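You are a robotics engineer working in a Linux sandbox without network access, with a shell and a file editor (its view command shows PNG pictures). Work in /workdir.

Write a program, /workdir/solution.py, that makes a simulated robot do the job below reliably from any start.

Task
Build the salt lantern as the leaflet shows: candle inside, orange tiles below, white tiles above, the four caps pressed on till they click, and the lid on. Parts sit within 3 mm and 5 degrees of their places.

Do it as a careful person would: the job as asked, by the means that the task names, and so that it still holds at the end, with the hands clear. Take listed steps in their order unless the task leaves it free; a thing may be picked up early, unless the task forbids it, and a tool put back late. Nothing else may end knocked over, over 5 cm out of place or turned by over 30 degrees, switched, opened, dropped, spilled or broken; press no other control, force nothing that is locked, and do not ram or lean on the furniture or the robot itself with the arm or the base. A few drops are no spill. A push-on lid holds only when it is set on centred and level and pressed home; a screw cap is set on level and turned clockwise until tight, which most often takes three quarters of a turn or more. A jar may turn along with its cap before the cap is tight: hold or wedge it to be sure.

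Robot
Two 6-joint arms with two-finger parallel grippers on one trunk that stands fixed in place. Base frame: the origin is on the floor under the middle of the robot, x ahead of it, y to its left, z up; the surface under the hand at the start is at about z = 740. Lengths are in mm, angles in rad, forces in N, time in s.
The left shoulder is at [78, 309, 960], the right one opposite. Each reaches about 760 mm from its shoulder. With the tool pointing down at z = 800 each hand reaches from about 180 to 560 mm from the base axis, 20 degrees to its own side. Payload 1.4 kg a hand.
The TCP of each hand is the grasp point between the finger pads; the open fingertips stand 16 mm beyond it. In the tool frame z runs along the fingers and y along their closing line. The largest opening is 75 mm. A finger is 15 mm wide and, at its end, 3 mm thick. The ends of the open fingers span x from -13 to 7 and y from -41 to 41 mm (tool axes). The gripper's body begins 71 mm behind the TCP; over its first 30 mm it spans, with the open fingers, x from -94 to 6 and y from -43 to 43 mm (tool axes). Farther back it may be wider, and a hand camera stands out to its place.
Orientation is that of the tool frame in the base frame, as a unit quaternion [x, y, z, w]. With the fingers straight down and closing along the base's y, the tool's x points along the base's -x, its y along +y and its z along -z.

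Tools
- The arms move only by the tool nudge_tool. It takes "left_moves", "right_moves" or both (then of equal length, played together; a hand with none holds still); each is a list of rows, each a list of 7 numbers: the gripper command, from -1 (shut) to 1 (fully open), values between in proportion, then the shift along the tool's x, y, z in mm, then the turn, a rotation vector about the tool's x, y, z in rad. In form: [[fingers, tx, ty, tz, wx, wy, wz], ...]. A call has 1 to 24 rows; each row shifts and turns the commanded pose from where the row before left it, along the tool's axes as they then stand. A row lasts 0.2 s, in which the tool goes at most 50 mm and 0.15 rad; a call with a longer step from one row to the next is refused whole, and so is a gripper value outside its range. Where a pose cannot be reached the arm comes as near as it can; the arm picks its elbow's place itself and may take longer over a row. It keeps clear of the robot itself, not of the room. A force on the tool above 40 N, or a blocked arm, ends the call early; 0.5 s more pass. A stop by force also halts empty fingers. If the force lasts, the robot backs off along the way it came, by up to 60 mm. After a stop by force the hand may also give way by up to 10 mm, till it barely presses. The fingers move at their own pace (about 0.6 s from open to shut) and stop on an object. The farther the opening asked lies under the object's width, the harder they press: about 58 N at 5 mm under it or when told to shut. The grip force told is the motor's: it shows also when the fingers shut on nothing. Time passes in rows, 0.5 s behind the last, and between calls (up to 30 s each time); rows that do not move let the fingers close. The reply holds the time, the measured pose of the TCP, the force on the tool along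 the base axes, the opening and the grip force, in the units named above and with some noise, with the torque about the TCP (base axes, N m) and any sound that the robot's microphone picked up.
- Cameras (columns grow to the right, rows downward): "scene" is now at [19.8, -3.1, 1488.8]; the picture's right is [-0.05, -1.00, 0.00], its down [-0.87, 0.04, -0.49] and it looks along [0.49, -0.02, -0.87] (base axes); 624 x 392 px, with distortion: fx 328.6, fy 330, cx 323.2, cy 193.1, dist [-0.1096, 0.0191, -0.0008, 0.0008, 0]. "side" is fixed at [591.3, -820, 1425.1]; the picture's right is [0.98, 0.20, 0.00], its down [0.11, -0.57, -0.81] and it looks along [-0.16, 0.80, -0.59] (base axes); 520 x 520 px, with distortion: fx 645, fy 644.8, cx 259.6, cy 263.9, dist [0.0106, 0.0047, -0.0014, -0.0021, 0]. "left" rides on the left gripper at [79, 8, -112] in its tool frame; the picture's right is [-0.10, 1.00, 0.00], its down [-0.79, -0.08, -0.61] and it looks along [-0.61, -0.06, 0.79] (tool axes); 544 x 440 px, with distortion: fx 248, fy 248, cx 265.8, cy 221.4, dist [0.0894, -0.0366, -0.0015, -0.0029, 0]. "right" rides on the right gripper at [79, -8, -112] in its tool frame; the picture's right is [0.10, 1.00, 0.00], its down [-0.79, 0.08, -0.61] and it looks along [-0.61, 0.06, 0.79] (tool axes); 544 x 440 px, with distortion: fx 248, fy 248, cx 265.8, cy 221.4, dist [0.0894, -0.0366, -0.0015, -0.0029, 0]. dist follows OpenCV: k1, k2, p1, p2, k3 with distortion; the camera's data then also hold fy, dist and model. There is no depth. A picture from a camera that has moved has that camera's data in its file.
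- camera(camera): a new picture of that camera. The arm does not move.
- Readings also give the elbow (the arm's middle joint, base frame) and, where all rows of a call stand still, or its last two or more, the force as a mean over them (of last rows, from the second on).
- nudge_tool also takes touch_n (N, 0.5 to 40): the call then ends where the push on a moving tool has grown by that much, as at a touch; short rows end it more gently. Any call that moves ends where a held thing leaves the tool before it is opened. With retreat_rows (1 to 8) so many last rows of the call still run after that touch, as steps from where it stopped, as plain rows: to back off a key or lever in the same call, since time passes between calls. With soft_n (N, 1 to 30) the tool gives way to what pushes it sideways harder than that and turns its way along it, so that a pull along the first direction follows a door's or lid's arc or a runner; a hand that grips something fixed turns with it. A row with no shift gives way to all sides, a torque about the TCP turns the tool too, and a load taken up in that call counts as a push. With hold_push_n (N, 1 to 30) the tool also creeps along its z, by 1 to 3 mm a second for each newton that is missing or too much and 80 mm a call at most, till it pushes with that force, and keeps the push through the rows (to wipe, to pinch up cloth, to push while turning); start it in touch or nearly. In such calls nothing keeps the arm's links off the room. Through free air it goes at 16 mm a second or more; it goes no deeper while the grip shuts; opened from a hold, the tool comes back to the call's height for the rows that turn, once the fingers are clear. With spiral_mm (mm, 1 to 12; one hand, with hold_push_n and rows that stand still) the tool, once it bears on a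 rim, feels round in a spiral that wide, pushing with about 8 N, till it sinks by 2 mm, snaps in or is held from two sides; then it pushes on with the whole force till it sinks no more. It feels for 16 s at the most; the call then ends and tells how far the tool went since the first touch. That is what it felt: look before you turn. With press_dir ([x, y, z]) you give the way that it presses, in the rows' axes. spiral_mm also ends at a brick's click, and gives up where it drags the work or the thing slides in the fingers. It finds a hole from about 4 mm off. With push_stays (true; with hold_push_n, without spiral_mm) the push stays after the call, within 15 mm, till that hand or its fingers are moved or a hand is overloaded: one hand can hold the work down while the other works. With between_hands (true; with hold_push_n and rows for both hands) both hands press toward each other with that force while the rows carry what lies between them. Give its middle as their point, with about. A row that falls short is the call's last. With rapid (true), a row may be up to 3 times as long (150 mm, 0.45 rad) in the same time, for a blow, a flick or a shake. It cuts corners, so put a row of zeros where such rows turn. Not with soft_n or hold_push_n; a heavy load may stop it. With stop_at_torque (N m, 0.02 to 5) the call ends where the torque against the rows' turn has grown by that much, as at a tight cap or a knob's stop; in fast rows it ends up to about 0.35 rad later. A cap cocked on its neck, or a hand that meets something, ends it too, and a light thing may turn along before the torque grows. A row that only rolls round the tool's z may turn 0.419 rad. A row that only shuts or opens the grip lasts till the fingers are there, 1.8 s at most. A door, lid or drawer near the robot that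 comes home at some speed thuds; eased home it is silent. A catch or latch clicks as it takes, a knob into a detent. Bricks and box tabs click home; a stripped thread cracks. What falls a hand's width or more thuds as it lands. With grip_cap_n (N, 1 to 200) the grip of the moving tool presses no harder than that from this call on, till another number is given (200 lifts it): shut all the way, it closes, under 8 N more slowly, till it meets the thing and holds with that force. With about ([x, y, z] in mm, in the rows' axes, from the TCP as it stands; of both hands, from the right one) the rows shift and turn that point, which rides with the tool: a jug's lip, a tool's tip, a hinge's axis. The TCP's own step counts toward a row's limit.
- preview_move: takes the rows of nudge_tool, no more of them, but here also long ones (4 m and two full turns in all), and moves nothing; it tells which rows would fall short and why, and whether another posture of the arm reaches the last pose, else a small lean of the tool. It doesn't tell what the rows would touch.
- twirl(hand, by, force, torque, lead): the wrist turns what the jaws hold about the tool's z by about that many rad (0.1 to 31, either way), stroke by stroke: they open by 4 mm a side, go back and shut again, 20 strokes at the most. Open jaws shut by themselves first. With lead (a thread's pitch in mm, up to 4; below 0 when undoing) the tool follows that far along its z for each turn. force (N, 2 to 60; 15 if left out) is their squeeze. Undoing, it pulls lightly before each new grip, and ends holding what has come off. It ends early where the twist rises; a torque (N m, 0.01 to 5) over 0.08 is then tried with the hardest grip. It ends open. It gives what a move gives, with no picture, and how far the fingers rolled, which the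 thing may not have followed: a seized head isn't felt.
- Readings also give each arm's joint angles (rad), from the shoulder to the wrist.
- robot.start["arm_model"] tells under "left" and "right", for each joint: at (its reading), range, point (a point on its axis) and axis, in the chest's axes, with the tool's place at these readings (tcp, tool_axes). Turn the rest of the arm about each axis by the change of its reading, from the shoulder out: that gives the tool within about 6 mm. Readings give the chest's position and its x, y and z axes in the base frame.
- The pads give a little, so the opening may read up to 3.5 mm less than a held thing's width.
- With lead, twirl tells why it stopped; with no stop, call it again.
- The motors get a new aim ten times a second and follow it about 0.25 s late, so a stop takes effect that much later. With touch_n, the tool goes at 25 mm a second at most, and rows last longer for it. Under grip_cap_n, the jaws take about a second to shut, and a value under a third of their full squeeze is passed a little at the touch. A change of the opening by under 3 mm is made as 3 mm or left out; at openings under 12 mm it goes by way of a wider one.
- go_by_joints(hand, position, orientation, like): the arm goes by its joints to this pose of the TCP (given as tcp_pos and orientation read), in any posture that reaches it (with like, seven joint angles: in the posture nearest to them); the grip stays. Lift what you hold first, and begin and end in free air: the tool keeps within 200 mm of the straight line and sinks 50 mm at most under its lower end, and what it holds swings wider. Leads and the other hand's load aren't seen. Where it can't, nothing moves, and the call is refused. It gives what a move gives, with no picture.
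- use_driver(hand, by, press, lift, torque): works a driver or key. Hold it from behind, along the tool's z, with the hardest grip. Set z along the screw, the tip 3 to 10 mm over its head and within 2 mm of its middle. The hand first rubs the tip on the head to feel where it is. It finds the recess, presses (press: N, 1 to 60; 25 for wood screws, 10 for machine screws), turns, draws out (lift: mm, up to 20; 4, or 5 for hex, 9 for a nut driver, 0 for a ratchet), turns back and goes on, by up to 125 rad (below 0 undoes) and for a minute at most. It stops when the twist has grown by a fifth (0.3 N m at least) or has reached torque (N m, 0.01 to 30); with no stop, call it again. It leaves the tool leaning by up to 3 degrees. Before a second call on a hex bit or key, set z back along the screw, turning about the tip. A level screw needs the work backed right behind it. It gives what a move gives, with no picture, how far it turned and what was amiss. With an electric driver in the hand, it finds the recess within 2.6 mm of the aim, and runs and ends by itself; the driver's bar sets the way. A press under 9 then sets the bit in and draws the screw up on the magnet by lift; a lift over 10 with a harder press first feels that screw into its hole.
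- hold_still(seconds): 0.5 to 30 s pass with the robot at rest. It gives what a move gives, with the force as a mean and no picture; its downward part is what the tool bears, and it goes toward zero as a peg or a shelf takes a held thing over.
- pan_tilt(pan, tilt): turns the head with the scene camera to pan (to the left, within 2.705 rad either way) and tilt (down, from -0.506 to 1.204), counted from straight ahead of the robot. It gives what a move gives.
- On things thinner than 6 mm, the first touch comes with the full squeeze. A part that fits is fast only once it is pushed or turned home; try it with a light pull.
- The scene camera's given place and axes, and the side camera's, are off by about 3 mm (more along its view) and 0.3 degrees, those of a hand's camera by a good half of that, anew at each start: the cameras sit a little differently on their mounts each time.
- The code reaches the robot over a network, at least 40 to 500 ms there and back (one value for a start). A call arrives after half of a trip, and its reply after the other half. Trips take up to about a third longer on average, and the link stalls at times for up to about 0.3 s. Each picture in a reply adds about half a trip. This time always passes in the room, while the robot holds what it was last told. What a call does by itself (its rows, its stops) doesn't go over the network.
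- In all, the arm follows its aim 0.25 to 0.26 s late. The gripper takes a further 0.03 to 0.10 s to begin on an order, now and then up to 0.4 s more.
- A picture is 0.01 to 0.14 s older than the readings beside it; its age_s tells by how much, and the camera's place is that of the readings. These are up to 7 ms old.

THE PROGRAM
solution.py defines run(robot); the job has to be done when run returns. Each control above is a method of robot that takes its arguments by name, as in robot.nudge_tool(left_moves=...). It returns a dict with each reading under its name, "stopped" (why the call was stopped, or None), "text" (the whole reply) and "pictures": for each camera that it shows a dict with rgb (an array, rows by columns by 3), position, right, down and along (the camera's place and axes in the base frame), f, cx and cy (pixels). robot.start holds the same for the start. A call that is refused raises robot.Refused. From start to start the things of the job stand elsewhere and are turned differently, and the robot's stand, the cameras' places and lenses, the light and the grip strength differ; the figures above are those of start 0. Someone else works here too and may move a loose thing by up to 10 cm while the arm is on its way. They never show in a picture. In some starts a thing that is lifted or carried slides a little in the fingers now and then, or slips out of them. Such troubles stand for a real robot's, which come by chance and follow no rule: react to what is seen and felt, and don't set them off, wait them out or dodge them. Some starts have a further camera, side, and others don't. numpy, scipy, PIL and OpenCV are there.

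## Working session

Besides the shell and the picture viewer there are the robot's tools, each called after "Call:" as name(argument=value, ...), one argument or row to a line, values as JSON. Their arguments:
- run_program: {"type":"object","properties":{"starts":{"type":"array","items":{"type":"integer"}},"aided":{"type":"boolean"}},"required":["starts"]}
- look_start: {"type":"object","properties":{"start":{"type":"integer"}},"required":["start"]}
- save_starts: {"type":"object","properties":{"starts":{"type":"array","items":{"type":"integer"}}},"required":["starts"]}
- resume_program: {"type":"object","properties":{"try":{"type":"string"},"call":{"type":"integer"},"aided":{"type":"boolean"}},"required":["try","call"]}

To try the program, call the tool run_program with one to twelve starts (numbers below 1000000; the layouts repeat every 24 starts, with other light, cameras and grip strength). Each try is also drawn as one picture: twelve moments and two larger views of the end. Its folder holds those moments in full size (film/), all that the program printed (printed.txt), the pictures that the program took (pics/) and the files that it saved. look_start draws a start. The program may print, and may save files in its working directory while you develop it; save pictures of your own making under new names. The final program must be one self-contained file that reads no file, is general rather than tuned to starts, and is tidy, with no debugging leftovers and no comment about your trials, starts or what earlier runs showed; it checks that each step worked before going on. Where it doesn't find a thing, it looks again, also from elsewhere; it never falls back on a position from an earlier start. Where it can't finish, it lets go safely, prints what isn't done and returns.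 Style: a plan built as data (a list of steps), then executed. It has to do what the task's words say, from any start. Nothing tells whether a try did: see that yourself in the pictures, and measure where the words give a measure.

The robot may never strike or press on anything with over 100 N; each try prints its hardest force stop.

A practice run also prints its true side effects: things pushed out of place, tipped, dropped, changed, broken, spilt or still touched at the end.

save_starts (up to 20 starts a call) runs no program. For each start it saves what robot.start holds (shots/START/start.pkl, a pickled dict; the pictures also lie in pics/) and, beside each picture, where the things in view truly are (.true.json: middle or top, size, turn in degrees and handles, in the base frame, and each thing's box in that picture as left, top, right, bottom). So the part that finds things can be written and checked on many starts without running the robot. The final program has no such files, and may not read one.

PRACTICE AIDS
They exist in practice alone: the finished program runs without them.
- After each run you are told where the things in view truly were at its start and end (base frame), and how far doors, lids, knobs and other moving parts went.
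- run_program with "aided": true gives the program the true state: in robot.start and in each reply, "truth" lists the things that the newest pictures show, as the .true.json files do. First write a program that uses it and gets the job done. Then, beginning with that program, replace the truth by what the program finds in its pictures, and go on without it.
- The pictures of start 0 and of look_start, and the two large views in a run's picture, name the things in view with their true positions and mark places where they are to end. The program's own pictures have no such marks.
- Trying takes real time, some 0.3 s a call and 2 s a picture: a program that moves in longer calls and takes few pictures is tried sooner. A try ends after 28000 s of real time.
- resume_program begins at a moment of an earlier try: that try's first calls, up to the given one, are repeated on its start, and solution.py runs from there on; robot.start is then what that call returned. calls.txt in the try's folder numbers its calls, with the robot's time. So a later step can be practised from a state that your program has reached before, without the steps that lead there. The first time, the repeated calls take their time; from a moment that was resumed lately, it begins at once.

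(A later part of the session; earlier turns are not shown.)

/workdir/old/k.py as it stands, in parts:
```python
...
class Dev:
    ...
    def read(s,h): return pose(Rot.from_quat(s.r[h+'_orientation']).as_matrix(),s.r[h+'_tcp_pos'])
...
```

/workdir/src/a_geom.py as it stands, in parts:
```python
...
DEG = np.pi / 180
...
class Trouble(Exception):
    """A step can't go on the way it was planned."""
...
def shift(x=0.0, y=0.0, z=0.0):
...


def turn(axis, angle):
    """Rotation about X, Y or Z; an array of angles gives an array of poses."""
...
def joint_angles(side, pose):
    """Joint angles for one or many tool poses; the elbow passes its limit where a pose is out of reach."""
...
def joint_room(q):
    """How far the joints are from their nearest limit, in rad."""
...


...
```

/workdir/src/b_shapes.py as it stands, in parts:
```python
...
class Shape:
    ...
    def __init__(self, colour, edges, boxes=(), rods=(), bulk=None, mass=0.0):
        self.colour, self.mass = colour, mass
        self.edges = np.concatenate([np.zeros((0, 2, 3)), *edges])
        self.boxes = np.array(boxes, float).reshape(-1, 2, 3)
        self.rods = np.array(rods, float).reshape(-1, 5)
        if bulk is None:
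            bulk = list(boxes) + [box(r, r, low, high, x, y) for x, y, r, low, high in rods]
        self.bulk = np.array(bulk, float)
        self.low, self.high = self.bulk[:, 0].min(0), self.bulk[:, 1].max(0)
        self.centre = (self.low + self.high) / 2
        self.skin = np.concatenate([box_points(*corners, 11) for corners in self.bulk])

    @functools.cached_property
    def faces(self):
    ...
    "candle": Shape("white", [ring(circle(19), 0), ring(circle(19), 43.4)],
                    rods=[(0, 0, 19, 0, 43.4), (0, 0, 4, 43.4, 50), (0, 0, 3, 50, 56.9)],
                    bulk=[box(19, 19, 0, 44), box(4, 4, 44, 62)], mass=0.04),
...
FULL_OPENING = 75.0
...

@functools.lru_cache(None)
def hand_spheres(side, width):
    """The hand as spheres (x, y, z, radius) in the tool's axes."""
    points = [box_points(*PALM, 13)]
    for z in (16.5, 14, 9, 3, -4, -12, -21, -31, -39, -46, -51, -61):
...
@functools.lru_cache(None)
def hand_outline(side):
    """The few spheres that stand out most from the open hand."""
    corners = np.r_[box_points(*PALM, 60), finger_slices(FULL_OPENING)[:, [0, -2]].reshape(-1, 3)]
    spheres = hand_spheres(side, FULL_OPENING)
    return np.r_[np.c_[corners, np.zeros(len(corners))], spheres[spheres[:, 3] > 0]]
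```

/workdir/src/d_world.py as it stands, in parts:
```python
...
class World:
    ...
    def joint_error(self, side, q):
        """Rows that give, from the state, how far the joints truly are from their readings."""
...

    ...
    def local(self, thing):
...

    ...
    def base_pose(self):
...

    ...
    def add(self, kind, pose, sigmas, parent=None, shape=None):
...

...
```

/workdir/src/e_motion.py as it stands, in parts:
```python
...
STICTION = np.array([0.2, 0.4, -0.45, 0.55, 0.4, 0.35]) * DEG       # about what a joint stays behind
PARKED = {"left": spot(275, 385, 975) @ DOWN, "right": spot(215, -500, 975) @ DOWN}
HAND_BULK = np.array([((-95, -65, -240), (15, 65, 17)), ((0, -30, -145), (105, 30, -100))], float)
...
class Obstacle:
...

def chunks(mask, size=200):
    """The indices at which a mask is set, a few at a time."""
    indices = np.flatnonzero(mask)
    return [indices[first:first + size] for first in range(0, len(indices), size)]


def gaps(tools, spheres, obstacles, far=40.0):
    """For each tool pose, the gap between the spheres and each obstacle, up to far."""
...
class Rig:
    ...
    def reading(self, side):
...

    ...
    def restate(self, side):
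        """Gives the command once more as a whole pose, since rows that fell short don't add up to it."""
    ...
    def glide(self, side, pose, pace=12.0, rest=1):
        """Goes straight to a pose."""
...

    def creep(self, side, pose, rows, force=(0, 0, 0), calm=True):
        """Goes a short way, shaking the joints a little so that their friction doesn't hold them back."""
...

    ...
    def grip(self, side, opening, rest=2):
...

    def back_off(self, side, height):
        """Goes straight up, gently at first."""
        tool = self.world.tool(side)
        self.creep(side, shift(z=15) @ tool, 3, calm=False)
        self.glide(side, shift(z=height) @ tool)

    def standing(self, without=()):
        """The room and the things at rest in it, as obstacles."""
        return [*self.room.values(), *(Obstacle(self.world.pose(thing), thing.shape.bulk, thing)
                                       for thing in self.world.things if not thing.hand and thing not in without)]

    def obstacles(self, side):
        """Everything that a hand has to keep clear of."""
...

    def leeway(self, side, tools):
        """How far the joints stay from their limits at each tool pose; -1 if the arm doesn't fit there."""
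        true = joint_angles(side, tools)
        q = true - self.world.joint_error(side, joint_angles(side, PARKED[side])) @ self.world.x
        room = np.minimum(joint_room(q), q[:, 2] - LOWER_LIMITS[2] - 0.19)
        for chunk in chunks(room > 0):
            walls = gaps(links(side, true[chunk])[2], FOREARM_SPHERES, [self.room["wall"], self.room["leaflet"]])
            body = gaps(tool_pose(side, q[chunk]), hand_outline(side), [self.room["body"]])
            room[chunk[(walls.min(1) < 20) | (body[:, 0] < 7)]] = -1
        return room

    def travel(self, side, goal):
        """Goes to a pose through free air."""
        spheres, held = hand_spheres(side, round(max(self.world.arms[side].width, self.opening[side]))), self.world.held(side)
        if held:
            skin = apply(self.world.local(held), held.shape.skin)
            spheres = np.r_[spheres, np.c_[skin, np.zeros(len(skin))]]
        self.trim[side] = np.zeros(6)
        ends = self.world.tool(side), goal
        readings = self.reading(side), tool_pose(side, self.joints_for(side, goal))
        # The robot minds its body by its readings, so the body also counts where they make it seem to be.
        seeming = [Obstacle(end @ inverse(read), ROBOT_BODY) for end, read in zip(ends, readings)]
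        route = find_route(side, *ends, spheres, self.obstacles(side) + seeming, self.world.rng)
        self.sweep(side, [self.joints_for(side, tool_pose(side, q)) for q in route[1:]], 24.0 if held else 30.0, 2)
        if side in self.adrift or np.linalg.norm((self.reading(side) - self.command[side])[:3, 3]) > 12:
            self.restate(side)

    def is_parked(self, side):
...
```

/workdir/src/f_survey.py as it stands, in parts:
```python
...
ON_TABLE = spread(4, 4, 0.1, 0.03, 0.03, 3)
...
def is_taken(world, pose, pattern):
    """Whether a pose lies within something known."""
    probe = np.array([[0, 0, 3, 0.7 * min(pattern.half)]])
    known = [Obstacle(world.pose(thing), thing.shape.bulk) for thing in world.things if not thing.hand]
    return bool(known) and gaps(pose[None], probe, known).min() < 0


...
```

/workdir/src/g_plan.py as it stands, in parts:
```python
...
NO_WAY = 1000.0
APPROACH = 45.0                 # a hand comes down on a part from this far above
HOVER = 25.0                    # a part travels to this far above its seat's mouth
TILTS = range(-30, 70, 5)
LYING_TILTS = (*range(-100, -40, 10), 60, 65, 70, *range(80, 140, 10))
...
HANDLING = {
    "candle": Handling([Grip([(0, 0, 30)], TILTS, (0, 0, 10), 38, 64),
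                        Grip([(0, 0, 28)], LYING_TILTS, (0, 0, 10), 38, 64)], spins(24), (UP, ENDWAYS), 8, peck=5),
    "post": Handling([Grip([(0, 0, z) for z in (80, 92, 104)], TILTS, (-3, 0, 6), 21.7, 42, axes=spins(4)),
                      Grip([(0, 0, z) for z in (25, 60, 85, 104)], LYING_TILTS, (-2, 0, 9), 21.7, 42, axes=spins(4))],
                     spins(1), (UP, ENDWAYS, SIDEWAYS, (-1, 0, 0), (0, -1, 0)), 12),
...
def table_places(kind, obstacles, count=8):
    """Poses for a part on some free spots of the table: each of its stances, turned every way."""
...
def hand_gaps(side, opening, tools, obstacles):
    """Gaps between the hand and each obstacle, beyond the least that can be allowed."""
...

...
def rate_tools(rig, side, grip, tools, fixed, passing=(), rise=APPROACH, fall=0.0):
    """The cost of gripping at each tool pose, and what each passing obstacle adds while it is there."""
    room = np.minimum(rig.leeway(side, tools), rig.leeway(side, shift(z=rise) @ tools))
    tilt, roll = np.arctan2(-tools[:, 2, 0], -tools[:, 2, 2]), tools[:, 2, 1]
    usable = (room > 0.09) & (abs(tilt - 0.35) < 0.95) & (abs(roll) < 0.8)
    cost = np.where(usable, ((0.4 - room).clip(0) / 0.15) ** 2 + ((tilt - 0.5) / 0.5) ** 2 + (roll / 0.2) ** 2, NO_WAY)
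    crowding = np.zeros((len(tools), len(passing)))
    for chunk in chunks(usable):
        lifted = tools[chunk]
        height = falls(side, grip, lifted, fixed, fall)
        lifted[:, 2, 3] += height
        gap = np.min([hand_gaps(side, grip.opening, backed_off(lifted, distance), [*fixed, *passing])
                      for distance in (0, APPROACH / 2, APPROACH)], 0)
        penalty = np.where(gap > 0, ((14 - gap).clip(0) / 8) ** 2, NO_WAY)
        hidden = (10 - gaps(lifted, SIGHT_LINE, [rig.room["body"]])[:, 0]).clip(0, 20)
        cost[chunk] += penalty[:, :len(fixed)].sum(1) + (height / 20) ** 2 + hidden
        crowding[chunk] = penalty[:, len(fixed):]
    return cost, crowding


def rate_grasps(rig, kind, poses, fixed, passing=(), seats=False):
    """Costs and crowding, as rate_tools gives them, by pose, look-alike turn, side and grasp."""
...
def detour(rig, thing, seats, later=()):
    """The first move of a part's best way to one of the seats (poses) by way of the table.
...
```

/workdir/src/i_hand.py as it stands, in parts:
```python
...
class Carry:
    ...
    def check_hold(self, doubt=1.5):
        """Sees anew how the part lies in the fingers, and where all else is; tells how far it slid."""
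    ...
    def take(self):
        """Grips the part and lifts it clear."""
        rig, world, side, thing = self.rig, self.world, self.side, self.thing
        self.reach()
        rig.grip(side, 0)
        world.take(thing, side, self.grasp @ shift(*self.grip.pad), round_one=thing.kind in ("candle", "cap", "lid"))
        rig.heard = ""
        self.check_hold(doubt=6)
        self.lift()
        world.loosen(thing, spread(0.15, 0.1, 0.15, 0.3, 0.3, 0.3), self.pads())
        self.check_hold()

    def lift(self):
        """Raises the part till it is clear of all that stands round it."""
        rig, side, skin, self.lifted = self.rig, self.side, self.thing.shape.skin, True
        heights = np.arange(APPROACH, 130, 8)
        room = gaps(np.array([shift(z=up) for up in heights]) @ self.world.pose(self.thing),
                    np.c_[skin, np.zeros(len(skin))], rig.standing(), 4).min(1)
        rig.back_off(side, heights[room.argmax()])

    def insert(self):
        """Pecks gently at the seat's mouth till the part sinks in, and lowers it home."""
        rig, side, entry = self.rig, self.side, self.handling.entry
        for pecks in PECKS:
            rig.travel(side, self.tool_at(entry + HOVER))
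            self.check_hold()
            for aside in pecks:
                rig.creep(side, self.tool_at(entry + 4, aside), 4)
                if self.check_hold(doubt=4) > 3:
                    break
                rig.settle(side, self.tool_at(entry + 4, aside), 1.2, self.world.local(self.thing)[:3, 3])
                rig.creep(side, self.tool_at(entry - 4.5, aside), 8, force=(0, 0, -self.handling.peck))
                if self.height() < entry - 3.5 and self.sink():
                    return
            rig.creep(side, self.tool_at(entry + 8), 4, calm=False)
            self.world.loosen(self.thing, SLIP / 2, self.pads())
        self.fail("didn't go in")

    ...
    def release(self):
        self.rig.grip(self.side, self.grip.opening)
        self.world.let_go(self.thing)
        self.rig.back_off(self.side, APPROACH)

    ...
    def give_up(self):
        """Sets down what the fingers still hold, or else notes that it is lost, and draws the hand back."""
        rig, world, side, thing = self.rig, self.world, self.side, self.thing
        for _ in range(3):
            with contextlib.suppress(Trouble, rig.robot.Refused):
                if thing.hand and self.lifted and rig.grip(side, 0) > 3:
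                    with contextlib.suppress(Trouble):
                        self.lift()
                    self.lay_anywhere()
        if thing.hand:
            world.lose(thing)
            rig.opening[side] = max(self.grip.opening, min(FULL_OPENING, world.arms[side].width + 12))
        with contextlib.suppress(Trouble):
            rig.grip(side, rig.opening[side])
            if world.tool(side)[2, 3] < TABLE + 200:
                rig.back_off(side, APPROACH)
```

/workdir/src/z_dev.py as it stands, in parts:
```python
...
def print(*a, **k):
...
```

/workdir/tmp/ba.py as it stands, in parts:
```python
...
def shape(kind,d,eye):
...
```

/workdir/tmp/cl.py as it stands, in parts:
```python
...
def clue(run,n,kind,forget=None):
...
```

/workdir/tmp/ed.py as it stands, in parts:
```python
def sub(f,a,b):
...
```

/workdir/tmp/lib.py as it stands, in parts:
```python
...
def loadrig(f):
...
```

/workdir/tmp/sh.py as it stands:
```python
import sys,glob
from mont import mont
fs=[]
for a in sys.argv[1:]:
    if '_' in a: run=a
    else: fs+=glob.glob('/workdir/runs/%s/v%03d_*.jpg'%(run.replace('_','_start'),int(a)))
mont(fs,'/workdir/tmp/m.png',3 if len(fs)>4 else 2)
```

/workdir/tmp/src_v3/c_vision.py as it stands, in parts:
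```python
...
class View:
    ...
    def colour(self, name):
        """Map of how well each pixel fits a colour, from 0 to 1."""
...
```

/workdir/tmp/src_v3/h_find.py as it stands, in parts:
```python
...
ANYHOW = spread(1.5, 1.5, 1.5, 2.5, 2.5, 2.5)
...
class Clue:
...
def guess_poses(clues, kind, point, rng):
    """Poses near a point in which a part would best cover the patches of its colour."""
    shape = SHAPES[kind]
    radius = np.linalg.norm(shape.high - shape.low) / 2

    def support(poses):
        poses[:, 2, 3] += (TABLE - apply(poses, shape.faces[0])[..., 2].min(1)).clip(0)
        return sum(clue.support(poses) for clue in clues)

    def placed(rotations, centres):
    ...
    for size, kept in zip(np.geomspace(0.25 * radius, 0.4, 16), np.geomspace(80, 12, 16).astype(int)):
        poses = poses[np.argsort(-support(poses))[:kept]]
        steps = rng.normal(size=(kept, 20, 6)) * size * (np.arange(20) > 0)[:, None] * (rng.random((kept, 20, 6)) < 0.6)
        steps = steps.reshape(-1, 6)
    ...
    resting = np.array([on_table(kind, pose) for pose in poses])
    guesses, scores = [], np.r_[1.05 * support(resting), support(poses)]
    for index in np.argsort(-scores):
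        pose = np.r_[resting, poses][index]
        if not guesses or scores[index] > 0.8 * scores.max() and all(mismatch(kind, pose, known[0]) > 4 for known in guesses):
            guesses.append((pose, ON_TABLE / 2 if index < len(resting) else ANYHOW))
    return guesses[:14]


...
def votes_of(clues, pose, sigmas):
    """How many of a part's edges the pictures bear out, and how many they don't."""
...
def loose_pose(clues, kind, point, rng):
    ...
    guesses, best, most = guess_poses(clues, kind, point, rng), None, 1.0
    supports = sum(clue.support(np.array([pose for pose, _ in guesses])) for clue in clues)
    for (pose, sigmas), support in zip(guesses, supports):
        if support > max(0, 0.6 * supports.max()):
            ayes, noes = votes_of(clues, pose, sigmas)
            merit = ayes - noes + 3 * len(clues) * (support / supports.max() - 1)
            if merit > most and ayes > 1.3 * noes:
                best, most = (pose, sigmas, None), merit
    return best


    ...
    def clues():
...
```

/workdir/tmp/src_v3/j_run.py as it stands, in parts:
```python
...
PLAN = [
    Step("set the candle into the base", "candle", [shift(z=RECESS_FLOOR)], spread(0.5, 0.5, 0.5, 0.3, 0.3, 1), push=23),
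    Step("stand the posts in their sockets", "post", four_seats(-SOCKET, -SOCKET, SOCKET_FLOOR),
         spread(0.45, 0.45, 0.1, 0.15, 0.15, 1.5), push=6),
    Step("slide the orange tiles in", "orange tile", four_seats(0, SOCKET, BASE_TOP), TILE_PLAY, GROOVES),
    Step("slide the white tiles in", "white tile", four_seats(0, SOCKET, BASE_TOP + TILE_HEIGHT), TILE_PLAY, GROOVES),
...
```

View /workdir/tmp/m.png

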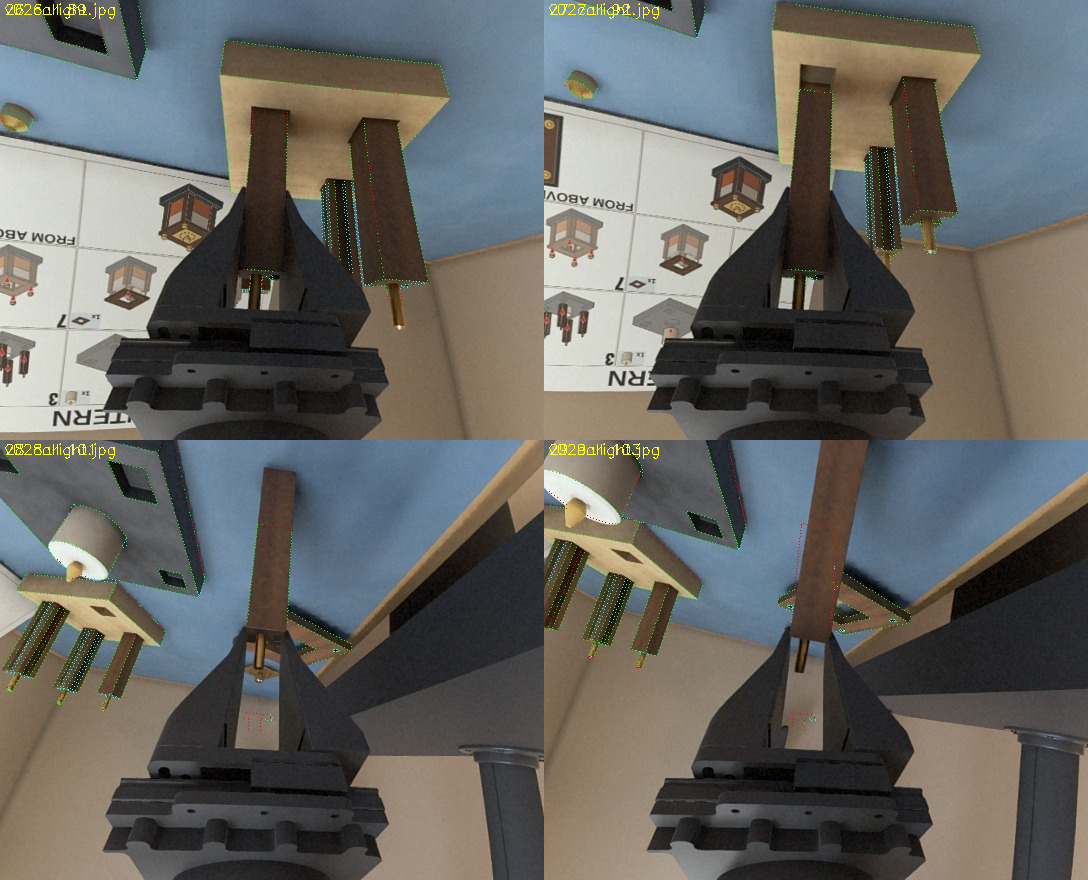

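```bash
cd /workdir && grep -E " v[0-9]+ .* ok .*[a-z]{3}0\.[012]" runs/019_start10[27]/log.txt runs/021_*/log.txt runs/022_start1{02,13}/log.txt | cut -c6-160; grep -c "held) LOST" runs/019_*/log.txt runs/02[12]_*/log.txt;  grep -h "held) LOST" runs/019_*/log.txt runs/02[12]_*/log.txt | cut -c1-150
```

```text
019_start102/log.txt:    v8 left ok [-4.53  0.39 -2.59] rac0.55 hol0.14 pos0.46 pos0.56 cap0.54
019_start102/log.txt:    v9 left ok [-0.22 -1.14  0.86] hol0.22 pos0.29
019_start102/log.txt:    v10 left ok [-0.58 -0.54 -0.15] bas0.51 hol0.24 pos0.30
019_start102/log.txt:    v11 left ok [-0.28 -0.67 -0.11] bas0.51 hol0.31 pos0.06 pos0.22
019_start102/log.txt:    v12 left ok [-1.41 -0.6  -0.31] rac0.32 hol0.19 pos0.47 pos0.15 cap0.28
019_start102/log.txt:    v20 left ok [1.31 0.79 0.77] fra0.02 hol0.57
019_start102/log.txt:    v98 right ok [1.   1.64 1.  ] ora0.28
019_start102/log.txt:    v102 right ok [ 0.37  1.22 -0.47] ora0.28
019_start102/log.txt:    v158 right ok [0.68 0.33 0.05] whi0.26
019_start102/log.txt:    v183 left ok [-3.95 -1.8  -1.02] pos0.16
019_start102/log.txt:    v187 right ok [ 0.49 -0.91 -0.18] fra0.52 pos0.27 cap0.40
019_start102/log.txt:    v188 right ok [-0.02 -1.08 -0.32] whi0.32 ora0.33 fra0.43 can0.25
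019_start107/log.txt:    v164 right ok [ 0.36 -1.83  0.72] whi0.00
021_start104/log.txt:    v111 right ok [-0.17 -0.04  0.3 ] whi0.12 whi0.53 bas0.45
021_start104/log.txt:    v149 right ok [1.22 0.24 0.56] rac0.30 bas0.13 pos0.00
021_start104/log.txt:    v160 left ok [-0.24 -0.14 -1.07] pos0.00
021_start105/log.txt:    v139 right ok [ 1.11 -0.74 -0.64] ora0.55 pos0.24
021_start105/log.txt:    v140 right ok [ 0.01  0.38 -0.42] ora0.59 pos0.18
021_start105/log.txt:    v141 right ok [-0.41  0.71 -0.17] ora0.52 pos0.15
021_start105/log.txt:    v163 left ok [ 1.07  1.42 -0.36] pos0.05
021_start105/log.txt:    v164 left ok [ 0.03 -0.36 -0.43] whi0.22
021_start106/log.txt:    v119 right ok [-0.88  0.52 -0.39] ora0.06
022_start102/log.txt:    v103 right ok [-0.19 -0.92  0.09] can0.19
022_start102/log.txt:    v104 right ok [-0.38  0.26 -0.07] can0.28
022_start102/log.txt:    v122 right ok [0.71 0.83 1.03] ora0.04
022_start102/log.txt:    v126 right ok [0.29 0.63 0.23] ora0.21 whi0.30
022_start102/log.txt:    v130 right ok [0.38 1.41 1.26] ora0.17 whi0.06 cap0.53
022_start102/log.txt:    v134 right ok [-0.1   1.12 -0.43] ora0.05 whi0.00
022_start102/log.txt:    v159 left ok [-1.93 -0.73 -5.78] pos0.27
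022_start102/log.txt:    v162 right ok [ 1.14 -2.81 -1.16] whi0.26 ora0.44 fra0.39 can0.13
022_start113/log.txt:    v75 right ok [-1.04  0.77 -0.13] whi0.27 ora0.21 whi0.32 pos0.19
022_start113/log.txt:    v76 right ok [0.43 1.48 1.16] whi0.33 ora0.40 whi0.27 pos0.20
022_start113/log.txt:    v77 right ok [-0.69  0.57 -0.93] whi0.28 whi0.35 pos0.20
022_start113/log.txt:    v78 right ok [0.53 1.05 1.01] ora0.15 whi0.42 pos0.19
022_start113/log.txt:    v79 right ok [-0.42  1.37  0.62] whi0.17 ora0.44 whi0.31
022_start113/log.txt:    v80 right ok [1.18 0.91 1.72] whi0.32 ora0.25 whi0.41
022_start113/log.txt:    v81 right ok [-0.66 -1.03 -0.4 ] whi0.32 whi0.30 pos0.18
022_start113/log.txt:    v82 right ok [ 0.77 -0.78  0.77] ora0.17 whi0.16 ora0.21 whi0.26 pos0.14
022_start113/log.txt:    v83 right ok [-0.8   0.3  -0.64] whi0.24 whi0.20 pos0.23
022_start113/log.txt:    v84 right ok [ 0.36 -0.54  0.69] ora0.37 whi0.32 ora0.23 whi0.28 pos0.16
runs/019_start102/log.txt:0
runs/019_start104/log.txt:1
runs/019_start106/log.txt:0
runs/019_start107/log.txt:1
runs/021_start104/log.txt:0
runs/021_start105/log.txt:0
runs/021_start106/log.txt:0
runs/022_start102/log.txt:0
runs/022_start107/log.txt:1
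runs/022_start112/log.txt:0
runs/022_start113/log.txt:1
      cap(held) LOST fit 0.45/21 (1.4:1.5 s0.8) d[0.0 0.0 0.0 0.0 -0.0 0.0]  was 1.4:1.5
      cap(held) LOST fit 0.43/28 (1.7:2.0 s0.7) d[0.0 -0.0 0.0 0.0 0.0 -0.0]  was 1.7:2.0
      post(held) LOST fit 0.00/0 (34.2:5.1 s4.6) d[-0.0 0.0 -0.0 -0.0 -0.0 -0.0] TRUE [8.4 10.8 0.3] tilt 0/0.2
      post(held) LOST fit 0.06/93 (0.4:4.9 s0.2) d[0.0 -0.0 -0.0 0.0 0.0 -0.0]  was 0.4:4.9
```

```bash
cd /workdir && grep "EXAMINE\|DROP\|state" runs/022_start112/log.txt | cut -c1-190; python3 tmp/sh.py 022_112 13 14 15 16
```

```text
## state at call 19 candle
   DROP at [271.1 194.7 835.6]
## state at call 42 candle
   EXAMINE candle [210.0 327.1 740.0] v14..16 seats 0 -> [194.0 328.7 757.0] lean 90 yaw 38  TRUE batter [13.0 -13.7 2.0] tilt 90 yaw -142.0
## state at call 53 candle
   EXAMINE candle [210.5 326.9 740.0] v18..20 seats 0 -> [198.2 328.9 758.0] lean 90 yaw 36  TRUE batter [8.8 -13.9 1.0] tilt 90 yaw -142.0
## state at call 64 candle
   EXAMINE candle [213.1 327.4 740.0] v22..24 seats 0 -> [210.7 314.0 759.4] lean 89 yaw -140  TRUE batter [-3.7 1.0 -0.4] tilt 90 yaw -142.0
## state at call 75 candle
   EXAMINE candle [211.3 327.1 740.0] v26..28 seats 0 -> [199.7 329.4 760.2] lean 90 yaw 37  TRUE batter [7.3 -14.4 -1.2] tilt 90 yaw -142.0
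## state at call 86 candle
   EXAMINE candle [212.0 327.5 740.0] v30..32 seats 0 -> [211.9 314.3 760.4] lean 90 yaw -143  TRUE batter [-4.9 0.7 -1.4] tilt 90 yaw -142.0
```

View /workdir/tmp/m.png

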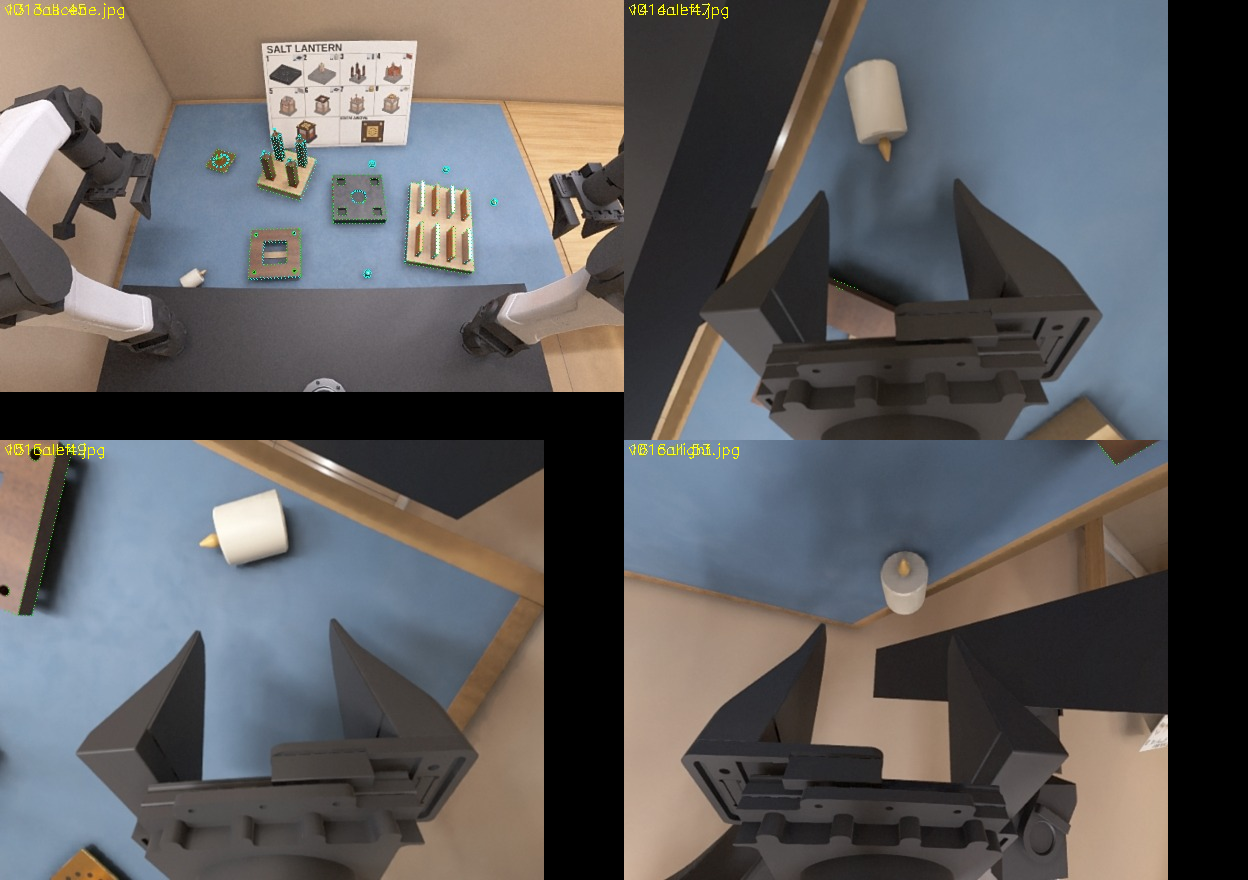

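```bash
cd /workdir && cat > tmp/t28.py <<'E'
from ld import *
rig,_=loadrig('runs/022_start112/s075.pkl');w=rig.world;rig.unease=0
P=shift(210,314,759)@turn(Z,-52*DEG)@turn(Y,np.pi/2)@shift(z=-31)
t=w.add('candle',P,ON_TABLE)
H=HANDLING['candle'];now=rig.standing(without=[t])
c=rate_grasps(rig,'candle',P,now)[0][0]
print(c.min(0).round().clip(0,99))
print(rate_grasps(rig,'candle',w.base_pose()@PLAN[0].seats[0],now,seats=True)[0][0].min(0).round().clip(0,99))
print(list(TILTS)+list(LYING_TILTS))
pl=table_places('candle',now);a=rate_grasps(rig,'candle',pl,now)[0].min(1)
up=pl[:,2,2]>.5
print(a[up].min(0).round().clip(0,99));print(a[~up].min(0).round().clip(0,99))
print(detour(rig,t,w.base_pose()@np.array(PLAN[0].seats)))
tools=(P@H.grasps).reshape(-1,4,4);tools=tools[(abs(tools[:,2,1])<.3)&(tools[:,2,2]<-.6)]
for T in tools:
    q=joint_angles('left',T);g=hand_gaps('left',64,T[None],now)[0]
    print('%4.0f %4.0f'%(np.arctan2(-T[2,0],-T[2,2])/DEG,T[2,1]/DEG),q,rig.leeway('left',T[None]),g.min().round(),getattr(now[g.argmin()].owner,'kind',now[g.argmin()].owner))
print(w.joint_error('left',q)@w.x/DEG)
E
python3 tmp/t28.py
```

```text
[[99. 99. 99. 99. 99. 99. 99. 99. 99. 99. 99. 99. 99. 99. 99. 99. 99. 99. 99. 99. 99. 99. 99. 99. 99. 99. 99. 99. 99. 99. 99. 99. 99. 99. 99.]
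 [99. 99. 99. 99. 99. 99. 99. 99. 99. 99. 99. 99. 99. 99. 99. 99. 99. 99. 99. 99. 99. 99. 99. 99. 99. 99. 99. 99. 99. 99. 99. 99. 99. 99. 99.]]
[[ 6.  6.  6.  6.  6. 99. 99. 99. 99. 99.  0.  0.  0.  0.  0.  0.  1.  1.  1.  3. 99. 99. 99. 99. 99. 99.  1.  4. 99. 99. 99. 99. 99. 99. 99.]
 [ 4.  4.  3.  2.  2.  1.  1.  1.  0.  0.  0.  0.  0.  0.  0.  0.  1.  1.  1.  3. 99. 99. 99. 99. 99. 99.  1.  4. 99. 99. 99. 99. 99. 99. 99.]]
[-30, -25, -20, -15, -10, -5, 0, 5, 10, 15, 20, 25, 30, 35, 40, 45, 50, 55, 60, 65, -100, -90, -80, -70, -60, -50, 60, 65, 70, 80, 90, 100, 110, 120, 130]
[[ 4.  4.  3.  2.  2.  1.  1.  1.  0.  0.  0.  0.  0.  0.  0.  0.  1.  1. 99. 99. 99. 99. 99. 99. 99. 99. 99. 99. 99. 99. 99. 99. 99. 99. 99.]
 [ 4.  4.  3.  2.  2.  1.  1.  1.  0.  0.  0.  0.  0.  0.  0.  0.  1.  1. 99. 99. 99. 99. 99. 99. 99. 99. 99. 99. 99. 99. 99. 99. 99. 99. 99.]]
[[99. 99. 99. 99. 99. 99. 99. 99. 99. 99. 99. 99. 99. 99. 99. 99. 99. 99.  4.  4.  2.  1.  1.  0.  0.  0.  4.  4.  3.  2.  1.  1.  0.  0.  0.]
 [99. 99. 99. 99. 99. 99. 99. 99. 99. 99. 99. 99. 99. 99. 99. 99. 99. 99.  4.  4.  2.  1.  1.  0.  0.  0.  4.  4.  3.  2.  1.  1.  0.  0.  0.]]
None
 -50    0 [ 0.43  0.91  2.06  0.98  1.93 -0.32] [-1.] -17.0 table
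 -45    0 [ 0.41  0.83  2.14  0.9   1.91 -0.36] [-1.] -8.0 table
 -40    0 [ 0.4   0.74  2.21  0.82  1.89 -0.4 ] [-1.] 0.0 frame
 -35    0 [ 0.38  0.66  2.28  0.75  1.86 -0.45] [-1.] 5.0 frame
 -30    0 [ 0.36  0.57  2.35  0.68  1.84 -0.49] [-1.] 6.0 plate
 -25    0 [ 0.33  0.49  2.42  0.61  1.8  -0.53] [-1.] 3.0 plate
 -30    0 [ 0.35  0.57  2.36  0.67  1.84 -0.49] [-1.] 5.0 plate
 -25    0 [ 0.33  0.48  2.43  0.6   1.81 -0.54] [-1.] 2.0 plate
 -20    0 [ 0.29  0.4   2.49  0.54  1.77 -0.58] [-1.] -1.0 plate
 -10    0 [ 0.21  0.24  2.62  0.42  1.68 -0.69] [-1.] -8.0 plate
  -0    0 [ 0.1   0.08  2.74  0.32  1.57 -0.8 ] [-1.] -16.0 plate
  10    0 [-0.04 -0.04  2.84  0.25  1.43 -0.94] [-1.] -23.0 plate
  20    0 [-0.23 -0.12  2.91  0.2   1.26 -1.11] [-1.] -30.0 plate
  30    0 [-0.44 -0.12  2.95  0.18  1.06 -1.32] [-1.] -48.0 body
  40    0 [-0.67 -0.    2.94  0.21  0.87 -1.58] [-1.] -42.0 body
 -50   15 [ 0.5   0.91  2.11  0.93  2.05 -0.08] [-1.] -30.0 table
 -45   15 [ 0.5   0.82  2.19  0.84  2.04 -0.13] [-1.] -21.0 table
 -40   15 [ 0.5   0.73  2.27  0.75  2.03 -0.17] [-1.] -12.0 table
 -35   15 [ 0.49  0.64  2.35  0.66  2.01 -0.22] [-1.] -3.0 table
 -30   15 [ 0.48  0.55  2.43  0.57  1.99 -0.26] [-1.] -4.0 plate
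 -25   15 [ 0.47  0.46  2.51  0.49  1.97 -0.31] [-1.] -8.0 plate
 -30   15 [ 0.48  0.54  2.44  0.56  1.99 -0.27] [-1.] -5.0 plate
 -25   15 [ 0.47  0.45  2.52  0.48  1.97 -0.32] [-1.] -9.0 plate
 -20   15 [ 0.45  0.36  2.6   0.4   1.95 -0.37] [-1.] -13.0 plate
 -10   15 [ 0.4   0.17  2.75  0.24  1.88 -0.48] [-1.] -20.0 plate
   0   15 [ 0.32 -0.02  2.9   0.11  1.79 -0.6 ] [-1.] -27.0 body
  10   15 [ 0.19 -0.21  3.03  0.02  1.65 -0.76] [-1.] -34.0 body
  20   15 [-0.03 -0.39  3.13 -0.02  1.44 -0.95] [-0.07] -40.0 body
  30   15 [-0.33 -0.44  3.19 -0.03  1.16 -1.22] [-0.13] -51.0 body
  40   15 [-0.68 -0.23  3.18 -0.05  0.87 -1.59] [-0.11] -55.0 body
 -10   15 [-0.64  0.22  2.71  0.47  1.39  1.6 ] [-1.] -48.0 body
  -0   15 [-0.47  0.19  2.67  0.54  1.52  1.76] [-1.] -35.0 body
  10   15 [-0.3   0.21  2.62  0.62  1.64  1.92] [-1.] -25.0 body
  20   15 [-0.15  0.27  2.54  0.73  1.75  2.07] [-0.] -16.0 body
  30   15 [-0.02  0.38  2.44  0.84  1.84  2.21] [-0.14] -7.0 plate
  40   15 [0.09 0.5  2.34 0.97 1.91 2.35] [-0.28] 1.0 table
 -10    0 [-0.63 -0.03  2.94  0.22  1.4   1.61] [-1.] -59.0 body
  -0    0 [-0.4  -0.09  2.91  0.32  1.57  1.84] [-1.] -47.0 body
  10    0 [-0.19 -0.04  2.84  0.43  1.73  2.05] [-1.] -36.0 body
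  20    0 [-0.01  0.07  2.74  0.55  1.85  2.26] [-0.19] -31.0 plate
  30    0 [0.13 0.22 2.62 0.7  1.93 2.43] [-0.36] -23.0 plate
  40    0 [0.23 0.39 2.48 0.85 1.99 2.59] [-0.52] -15.0 body
 -10  -15 [-0.61 -0.28  3.18 -0.02  1.41  1.62] [-0.12] -75.0 body
  -0  -15 [-0.26 -0.38  3.13  0.15  1.67  1.96] [-0.07] -62.0 body
  10  -15 [ 0.02 -0.25  3.03  0.27  1.87  2.27] [-0.2] -52.0 body
  20  -15 [ 0.22 -0.05  2.9   0.42  1.99  2.52] [-0.46] -44.0 body
  30  -15 [0.34 0.15 2.75 0.59 2.05 2.73] [-0.66] -38.0 body
  40  -15 [0.42 0.36 2.59 0.77 2.07 2.89] [-0.82] -32.0 body
 -50  -15 [ 0.36  0.96  1.99  1.07  1.83 -0.55] [-1.] -30.0 table
 -45  -15 [ 0.34  0.88  2.05  1.    1.8  -0.58] [-1.] -21.0 table
 -40  -15 [ 0.31  0.8   2.11  0.94  1.77 -0.62] [-1.] -12.0 table
 -35  -15 [ 0.28  0.73  2.17  0.88  1.74 -0.66] [-1.] -3.0 table
 -30  -15 [ 0.25  0.66  2.23  0.82  1.7  -0.69] [-1.] 2.0 table
 -25  -15 [ 0.21  0.58  2.28  0.77  1.66 -0.73] [-1.] 3.0 table
 -30  -15 [ 0.24  0.65  2.24  0.82  1.7  -0.7 ] [-1.] 2.0 table
 -25  -15 [ 0.2   0.58  2.29  0.77  1.67 -0.74] [-1.] 3.0 table
 -20  -15 [ 0.16  0.51  2.35  0.71  1.62 -0.78] [-1.] 3.0 table
 -10  -15 [ 0.07  0.38  2.45  0.62  1.53 -0.87] [-1.] 4.0 table
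   0  -15 [-0.05  0.27  2.54  0.54  1.42 -0.97] [-1.] -1.0 plate
  10  -15 [-0.18  0.19  2.62  0.48  1.3  -1.09] [-1.] -12.0 body
  20  -15 [-0.33  0.15  2.67  0.45  1.16 -1.22] [-1.] -33.0 body
  30  -15 [-0.5   0.16  2.71  0.44  1.01 -1.39] [-1.] -37.0 body
  40  -15 [-0.67  0.24  2.71  0.47  0.87 -1.58] [-1.] -33.0 body
[ 1.41 -1.17  0.59 -1.66  0.64  0.62]
```

```bash
cd /workdir && cat > tmp/e1.py <<'E'
from ed import sub
import re
s=open('/workdir/src/b_shapes.py').read();i=s.index('\n\n@functools.lru_cache(None)\ndef hand_outline');open('/workdir/src/b_shapes.py','w').write(s[:i])
sub('e_motion.py','''    def leeway(self, side, tools):
        """How far the joints stay from their limits at each tool pose; -1 if the arm doesn't fit there."""''','''    def leeway(self, side, tools, opening):
        """How far the joints stay from their limits at each tool pose; below 0 if the arm doesn't fit there."""''')
sub('e_motion.py','hand_outline(side)','hand_spheres(side, opening)')
sub('e_motion.py','(body[:, 0] < 7)','(body[:, 0] < 0)')
sub('h_find.py','rig.leeway(side, tools)','rig.leeway(side, tools, FULL_OPENING)')
sub('g_plan.py','''    room = np.minimum(rig.leeway(side, tools), rig.leeway(side, shift(z=rise) @ tools))
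    tilt, roll = np.arctan2(-tools[:, 2, 0], -tools[:, 2, 2]), tools[:, 2, 1]
    usable = (room > 0.09) & (abs(tilt - 0.35) < 0.95) & (abs(roll) < 0.8)
''','''    tilt, roll = np.arctan2(-tools[:, 2, 0], -tools[:, 2, 2]), tools[:, 2, 1]
    usable, room = (abs(tilt - 0.35) < 0.95) & (abs(roll) < 0.8), np.zeros(len(tools))
    room[usable] = np.min([rig.leeway(side, shift(z=up) @ tools[usable], grip.opening) for up in (0, rise)], 0)
    usable = room > 0.09
''')
sub('b_shapes.py','(0, 0, 4, 43.4, 50), (0, 0, 3, 50, 56.9)','(0, 0, 3.8, 43.4, 52.5), (0, 0, 2.6, 52.5, 60.5)')
sub('h_find.py','''    guesses, scores = [], np.r_[1.05 * support(resting), support(poses)]
''','''    guesses, scores = [], np.r_[1.05 * support(resting), support(poses)]
    scores[len(resting):] *= np.where(gaps(poses, shape.spheres, at_rest(clues[0].world)).min(1) < 5, 1, 0.7)
''')
sub('h_find.py','''guesses.append((pose, ON_TABLE / 2 if index < len(resting) else ANYHOW))''','''guesses.append((pose, ON_TABLE / 2 if index < len(resting) else ANYHOW, scores[index]))''')
sub('h_find.py','''    """Poses near a point in which a part would best cover the patches of its colour."""''','''    """Poses near a point in which a part would best cover the patches of its colour, with errors and scores.

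    A pose that neither rests on the table nor leans on anything scores less.
    """''')
sub('h_find.py','''    supports = sum(clue.support(np.array([pose for pose, _ in guesses])) for clue in clues)
    for (pose, sigmas), support in zip(guesses, supports):
        if support > max(0, 0.6 * supports.max()):
            ayes, noes = votes_of(clues, pose, sigmas)
            merit = ayes - noes + 3 * len(clues) * (support / supports.max() - 1)
''','''    for pose, sigmas, score in guesses:
        if score > 0:
            ayes, noes = votes_of(clues, pose, sigmas)
            merit = ayes - noes + 3 * len(clues) * (score / guesses[0][2] - 1)
''')
sub('h_find.py','scores[index] > 0.8 * scores.max()','scores[index] > 0.7 * scores.max()')
sub('b_shapes.py','''for corners in self.bulk])
''','''for corners in self.bulk])
        self.spheres = np.c_[self.skin, np.zeros(len(self.skin))]
''')
sub('e_motion.py','''def chunks(''','''def at_rest(world, without=()):
    """The things that no hand holds, as obstacles."""
    return [Obstacle(world.pose(thing), thing.shape.bulk, thing)
            for thing in world.things if not thing.hand and thing not in without]


def chunks(''')
sub('e_motion.py','''        return [*self.room.values(), *(Obstacle(self.world.pose(thing), thing.shape.bulk, thing)
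                                       for thing in self.world.things if not thing.hand and thing not in without)]
''','''        return [*self.room.values(), *at_rest(self.world, without)]
''')
sub('f_survey.py','''    known = [Obstacle(world.pose(thing), thing.shape.bulk) for thing in world.things if not thing.hand]
    return bool(known) and gaps(pose[None], probe, known).min() < 0''','''    return gaps(pose[None], probe, at_rest(world)).min() < 0''')
# rising clear
sub('e_motion.py','''    def back_off(self, side, height):
        """Goes straight up, gently at first."""
        tool = self.world.tool(side)
        self.creep(side, shift(z=15) @ tool, 3, calm=False)
        self.glide(side, shift(z=height) @ tool)
''','''    def rise(self, side):
        """Goes straight up, gently at first, till what the hand holds is clear, or its fingers can move freely."""
        tool, held = self.world.tool(side), self.world.held(side)
        tools = np.array([shift(z=up) @ tool for up in np.arange(APPROACH, 130, 8)])
        if held:
            room = gaps(tools @ self.world.local(held), held.shape.spheres, at_rest(self.world), 4)
        else:
            spheres = np.concatenate([hand_spheres(side, opening) for opening in (0, 25, 50, 75)])
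            room = gaps(tools, spheres[spheres[:, 2] > -60], at_rest(self.world), 7)
        self.creep(side, shift(z=15) @ tool, 3, calm=False)
        self.glide(side, tools[np.where(joint_room(joint_angles(side, tools)) > 0.05, room.min(1), -np.inf).argmax()])
''')
sub('g_plan.py','APPROACH = 45.0                 # a hand comes down on a part from this far above\n','')
sub('e_motion.py','PARKED = {','APPROACH = 45.0                                                     # a hand comes down from this far above\nPARKED = {')
sub('i_hand.py','''        self.lift()
        world.loosen''','''        self.lifted = True
        rig.rise(side)
        world.loosen''')
s=open('/workdir/src/i_hand.py').read();i=s.index('    def lift(self)');j=s.index('    def insert(');open('/workdir/src/i_hand.py','w').write(s[:i]+s[j:])
sub('i_hand.py','self.rig.back_off(self.side, APPROACH)','self.rig.rise(self.side)')
sub('i_hand.py','rig.back_off(side, APPROACH)','rig.rise(side)')
sub('i_hand.py','''                        self.lift()
''','''                        rig.rise(side)
                        self.check_hold()
''')
sub('e_motion.py','''        if side in self.adrift or np.linalg.norm((self.reading(side) - self.command[side])[:3, 3]) > 12:
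            self.restate(side)
''','''        if side in self.adrift or self.lag(side) > 12:
            self.restate(side)
        if self.lag(side) > 18:
            raise Trouble(f"something holds the {side} hand back")

    def lag(self, side):
        return np.linalg.norm((self.reading(side) - self.command[side])[:3, 3])
''')
E
python3 tmp/e1.py; cat tmp/t19.py; python3 tmp/t28.py | head -12 | cut -c1-200
```

```text
[[99. 99. 99. 99. 99. 99. 99. 99. 99. 99. 99. 99. 99. 99. 99. 99. 99. 99.  6.  7. 99. 99. 99. 99. 99. 99.  7.  8.  7.  7. 99. 99. 99. 99. 99.]
 [99. 99. 99. 99. 99. 99. 99. 99. 99. 99. 99. 99. 99. 99. 99. 99. 99. 99. 99. 99. 99. 99. 99. 99. 99. 99. 99. 99. 99. 99. 99. 99. 99. 99. 99.]]
[[ 6.  6.  6.  6.  6. 99. 99. 99. 99. 99.  0.  0.  0.  0.  0.  0.  1.  1.  1.  3. 99. 99. 99. 99. 99. 99.  1.  4. 99. 99. 99. 99. 99. 99. 99.]
 [ 4.  4.  3.  2.  2.  1.  1.  1.  0.  0.  0.  0.  0.  0.  0.  0.  1.  1.  1.  3. 99. 99. 99. 99. 99. 99.  1.  4. 99. 99. 99. 99. 99. 99. 99.]]
[-30, -25, -20, -15, -10, -5, 0, 5, 10, 15, 20, 25, 30, 35, 40, 45, 50, 55, 60, 65, -100, -90, -80, -70, -60, -50, 60, 65, 70, 80, 90, 100, 110, 120, 130]
[[ 4.  4.  3.  2.  2.  1.  1.  1.  0.  0.  0.  0.  0.  0.  0.  0.  1.  1. 99. 99. 99. 99. 99. 99. 99. 99. 99. 99. 99. 99. 99. 99. 99. 99. 99.]
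 [ 4.  4.  3.  2.  2.  1.  1.  1.  0.  0.  0.  0.  0.  0.  0.  0.  1.  1. 99. 99. 99. 99. 99. 99. 99. 99. 99. 99. 99. 99. 99. 99. 99. 99. 99.]]
[[99. 99. 99. 99. 99. 99. 99. 99. 99. 99. 99. 99. 99. 99. 99. 99. 99. 99.  4.  4.  2.  1.  1.  0.  0.  0.  4.  4.  3.  2.  1.  1.  0.  0.  0.]
 [99. 99. 99. 99. 99. 99. 99. 99. 99. 99. 99. 99. 99. 99. 99. 99. 99. 99.  4.  4.  2.  1.  1.  0.  0.  0.  4.  4.  3.  2.  1.  1.  0.  0.  0.]]
Move(cost=np.float64(18.095890725279823), thing=Thing(kind='candle', shape=<sol.Shape object at 0x7f085a2287d0>, anchor=array([[  0.  ,   0.79,   0.62, 190.91],
       [ -0.  ,   0.62,  -0.79, 338.43],
       [ -1.  ,   0.  ,   0.  , 759.  ],cat: tmp/t19.py: No such file or directory
Traceback (most recent call last):
  File "/workdir/tmp/t28.py", line 17, in <module>
    print('%4.0f %4.0f'%(np.arctan2(-T[2,0],-T[2,2])/DEG,T[2,1]/DEG),q,rig.leeway('left',T[None]),g.min().round(),getattr(now[g.argmin()].owner,'kind',now[g.argmin()].owner))
                                                                       ~~~~~~~~~~^^^^^^^^^^^^^^^^
TypeError: Rig.leeway() missing 1 required positional argument: 'opening'
```

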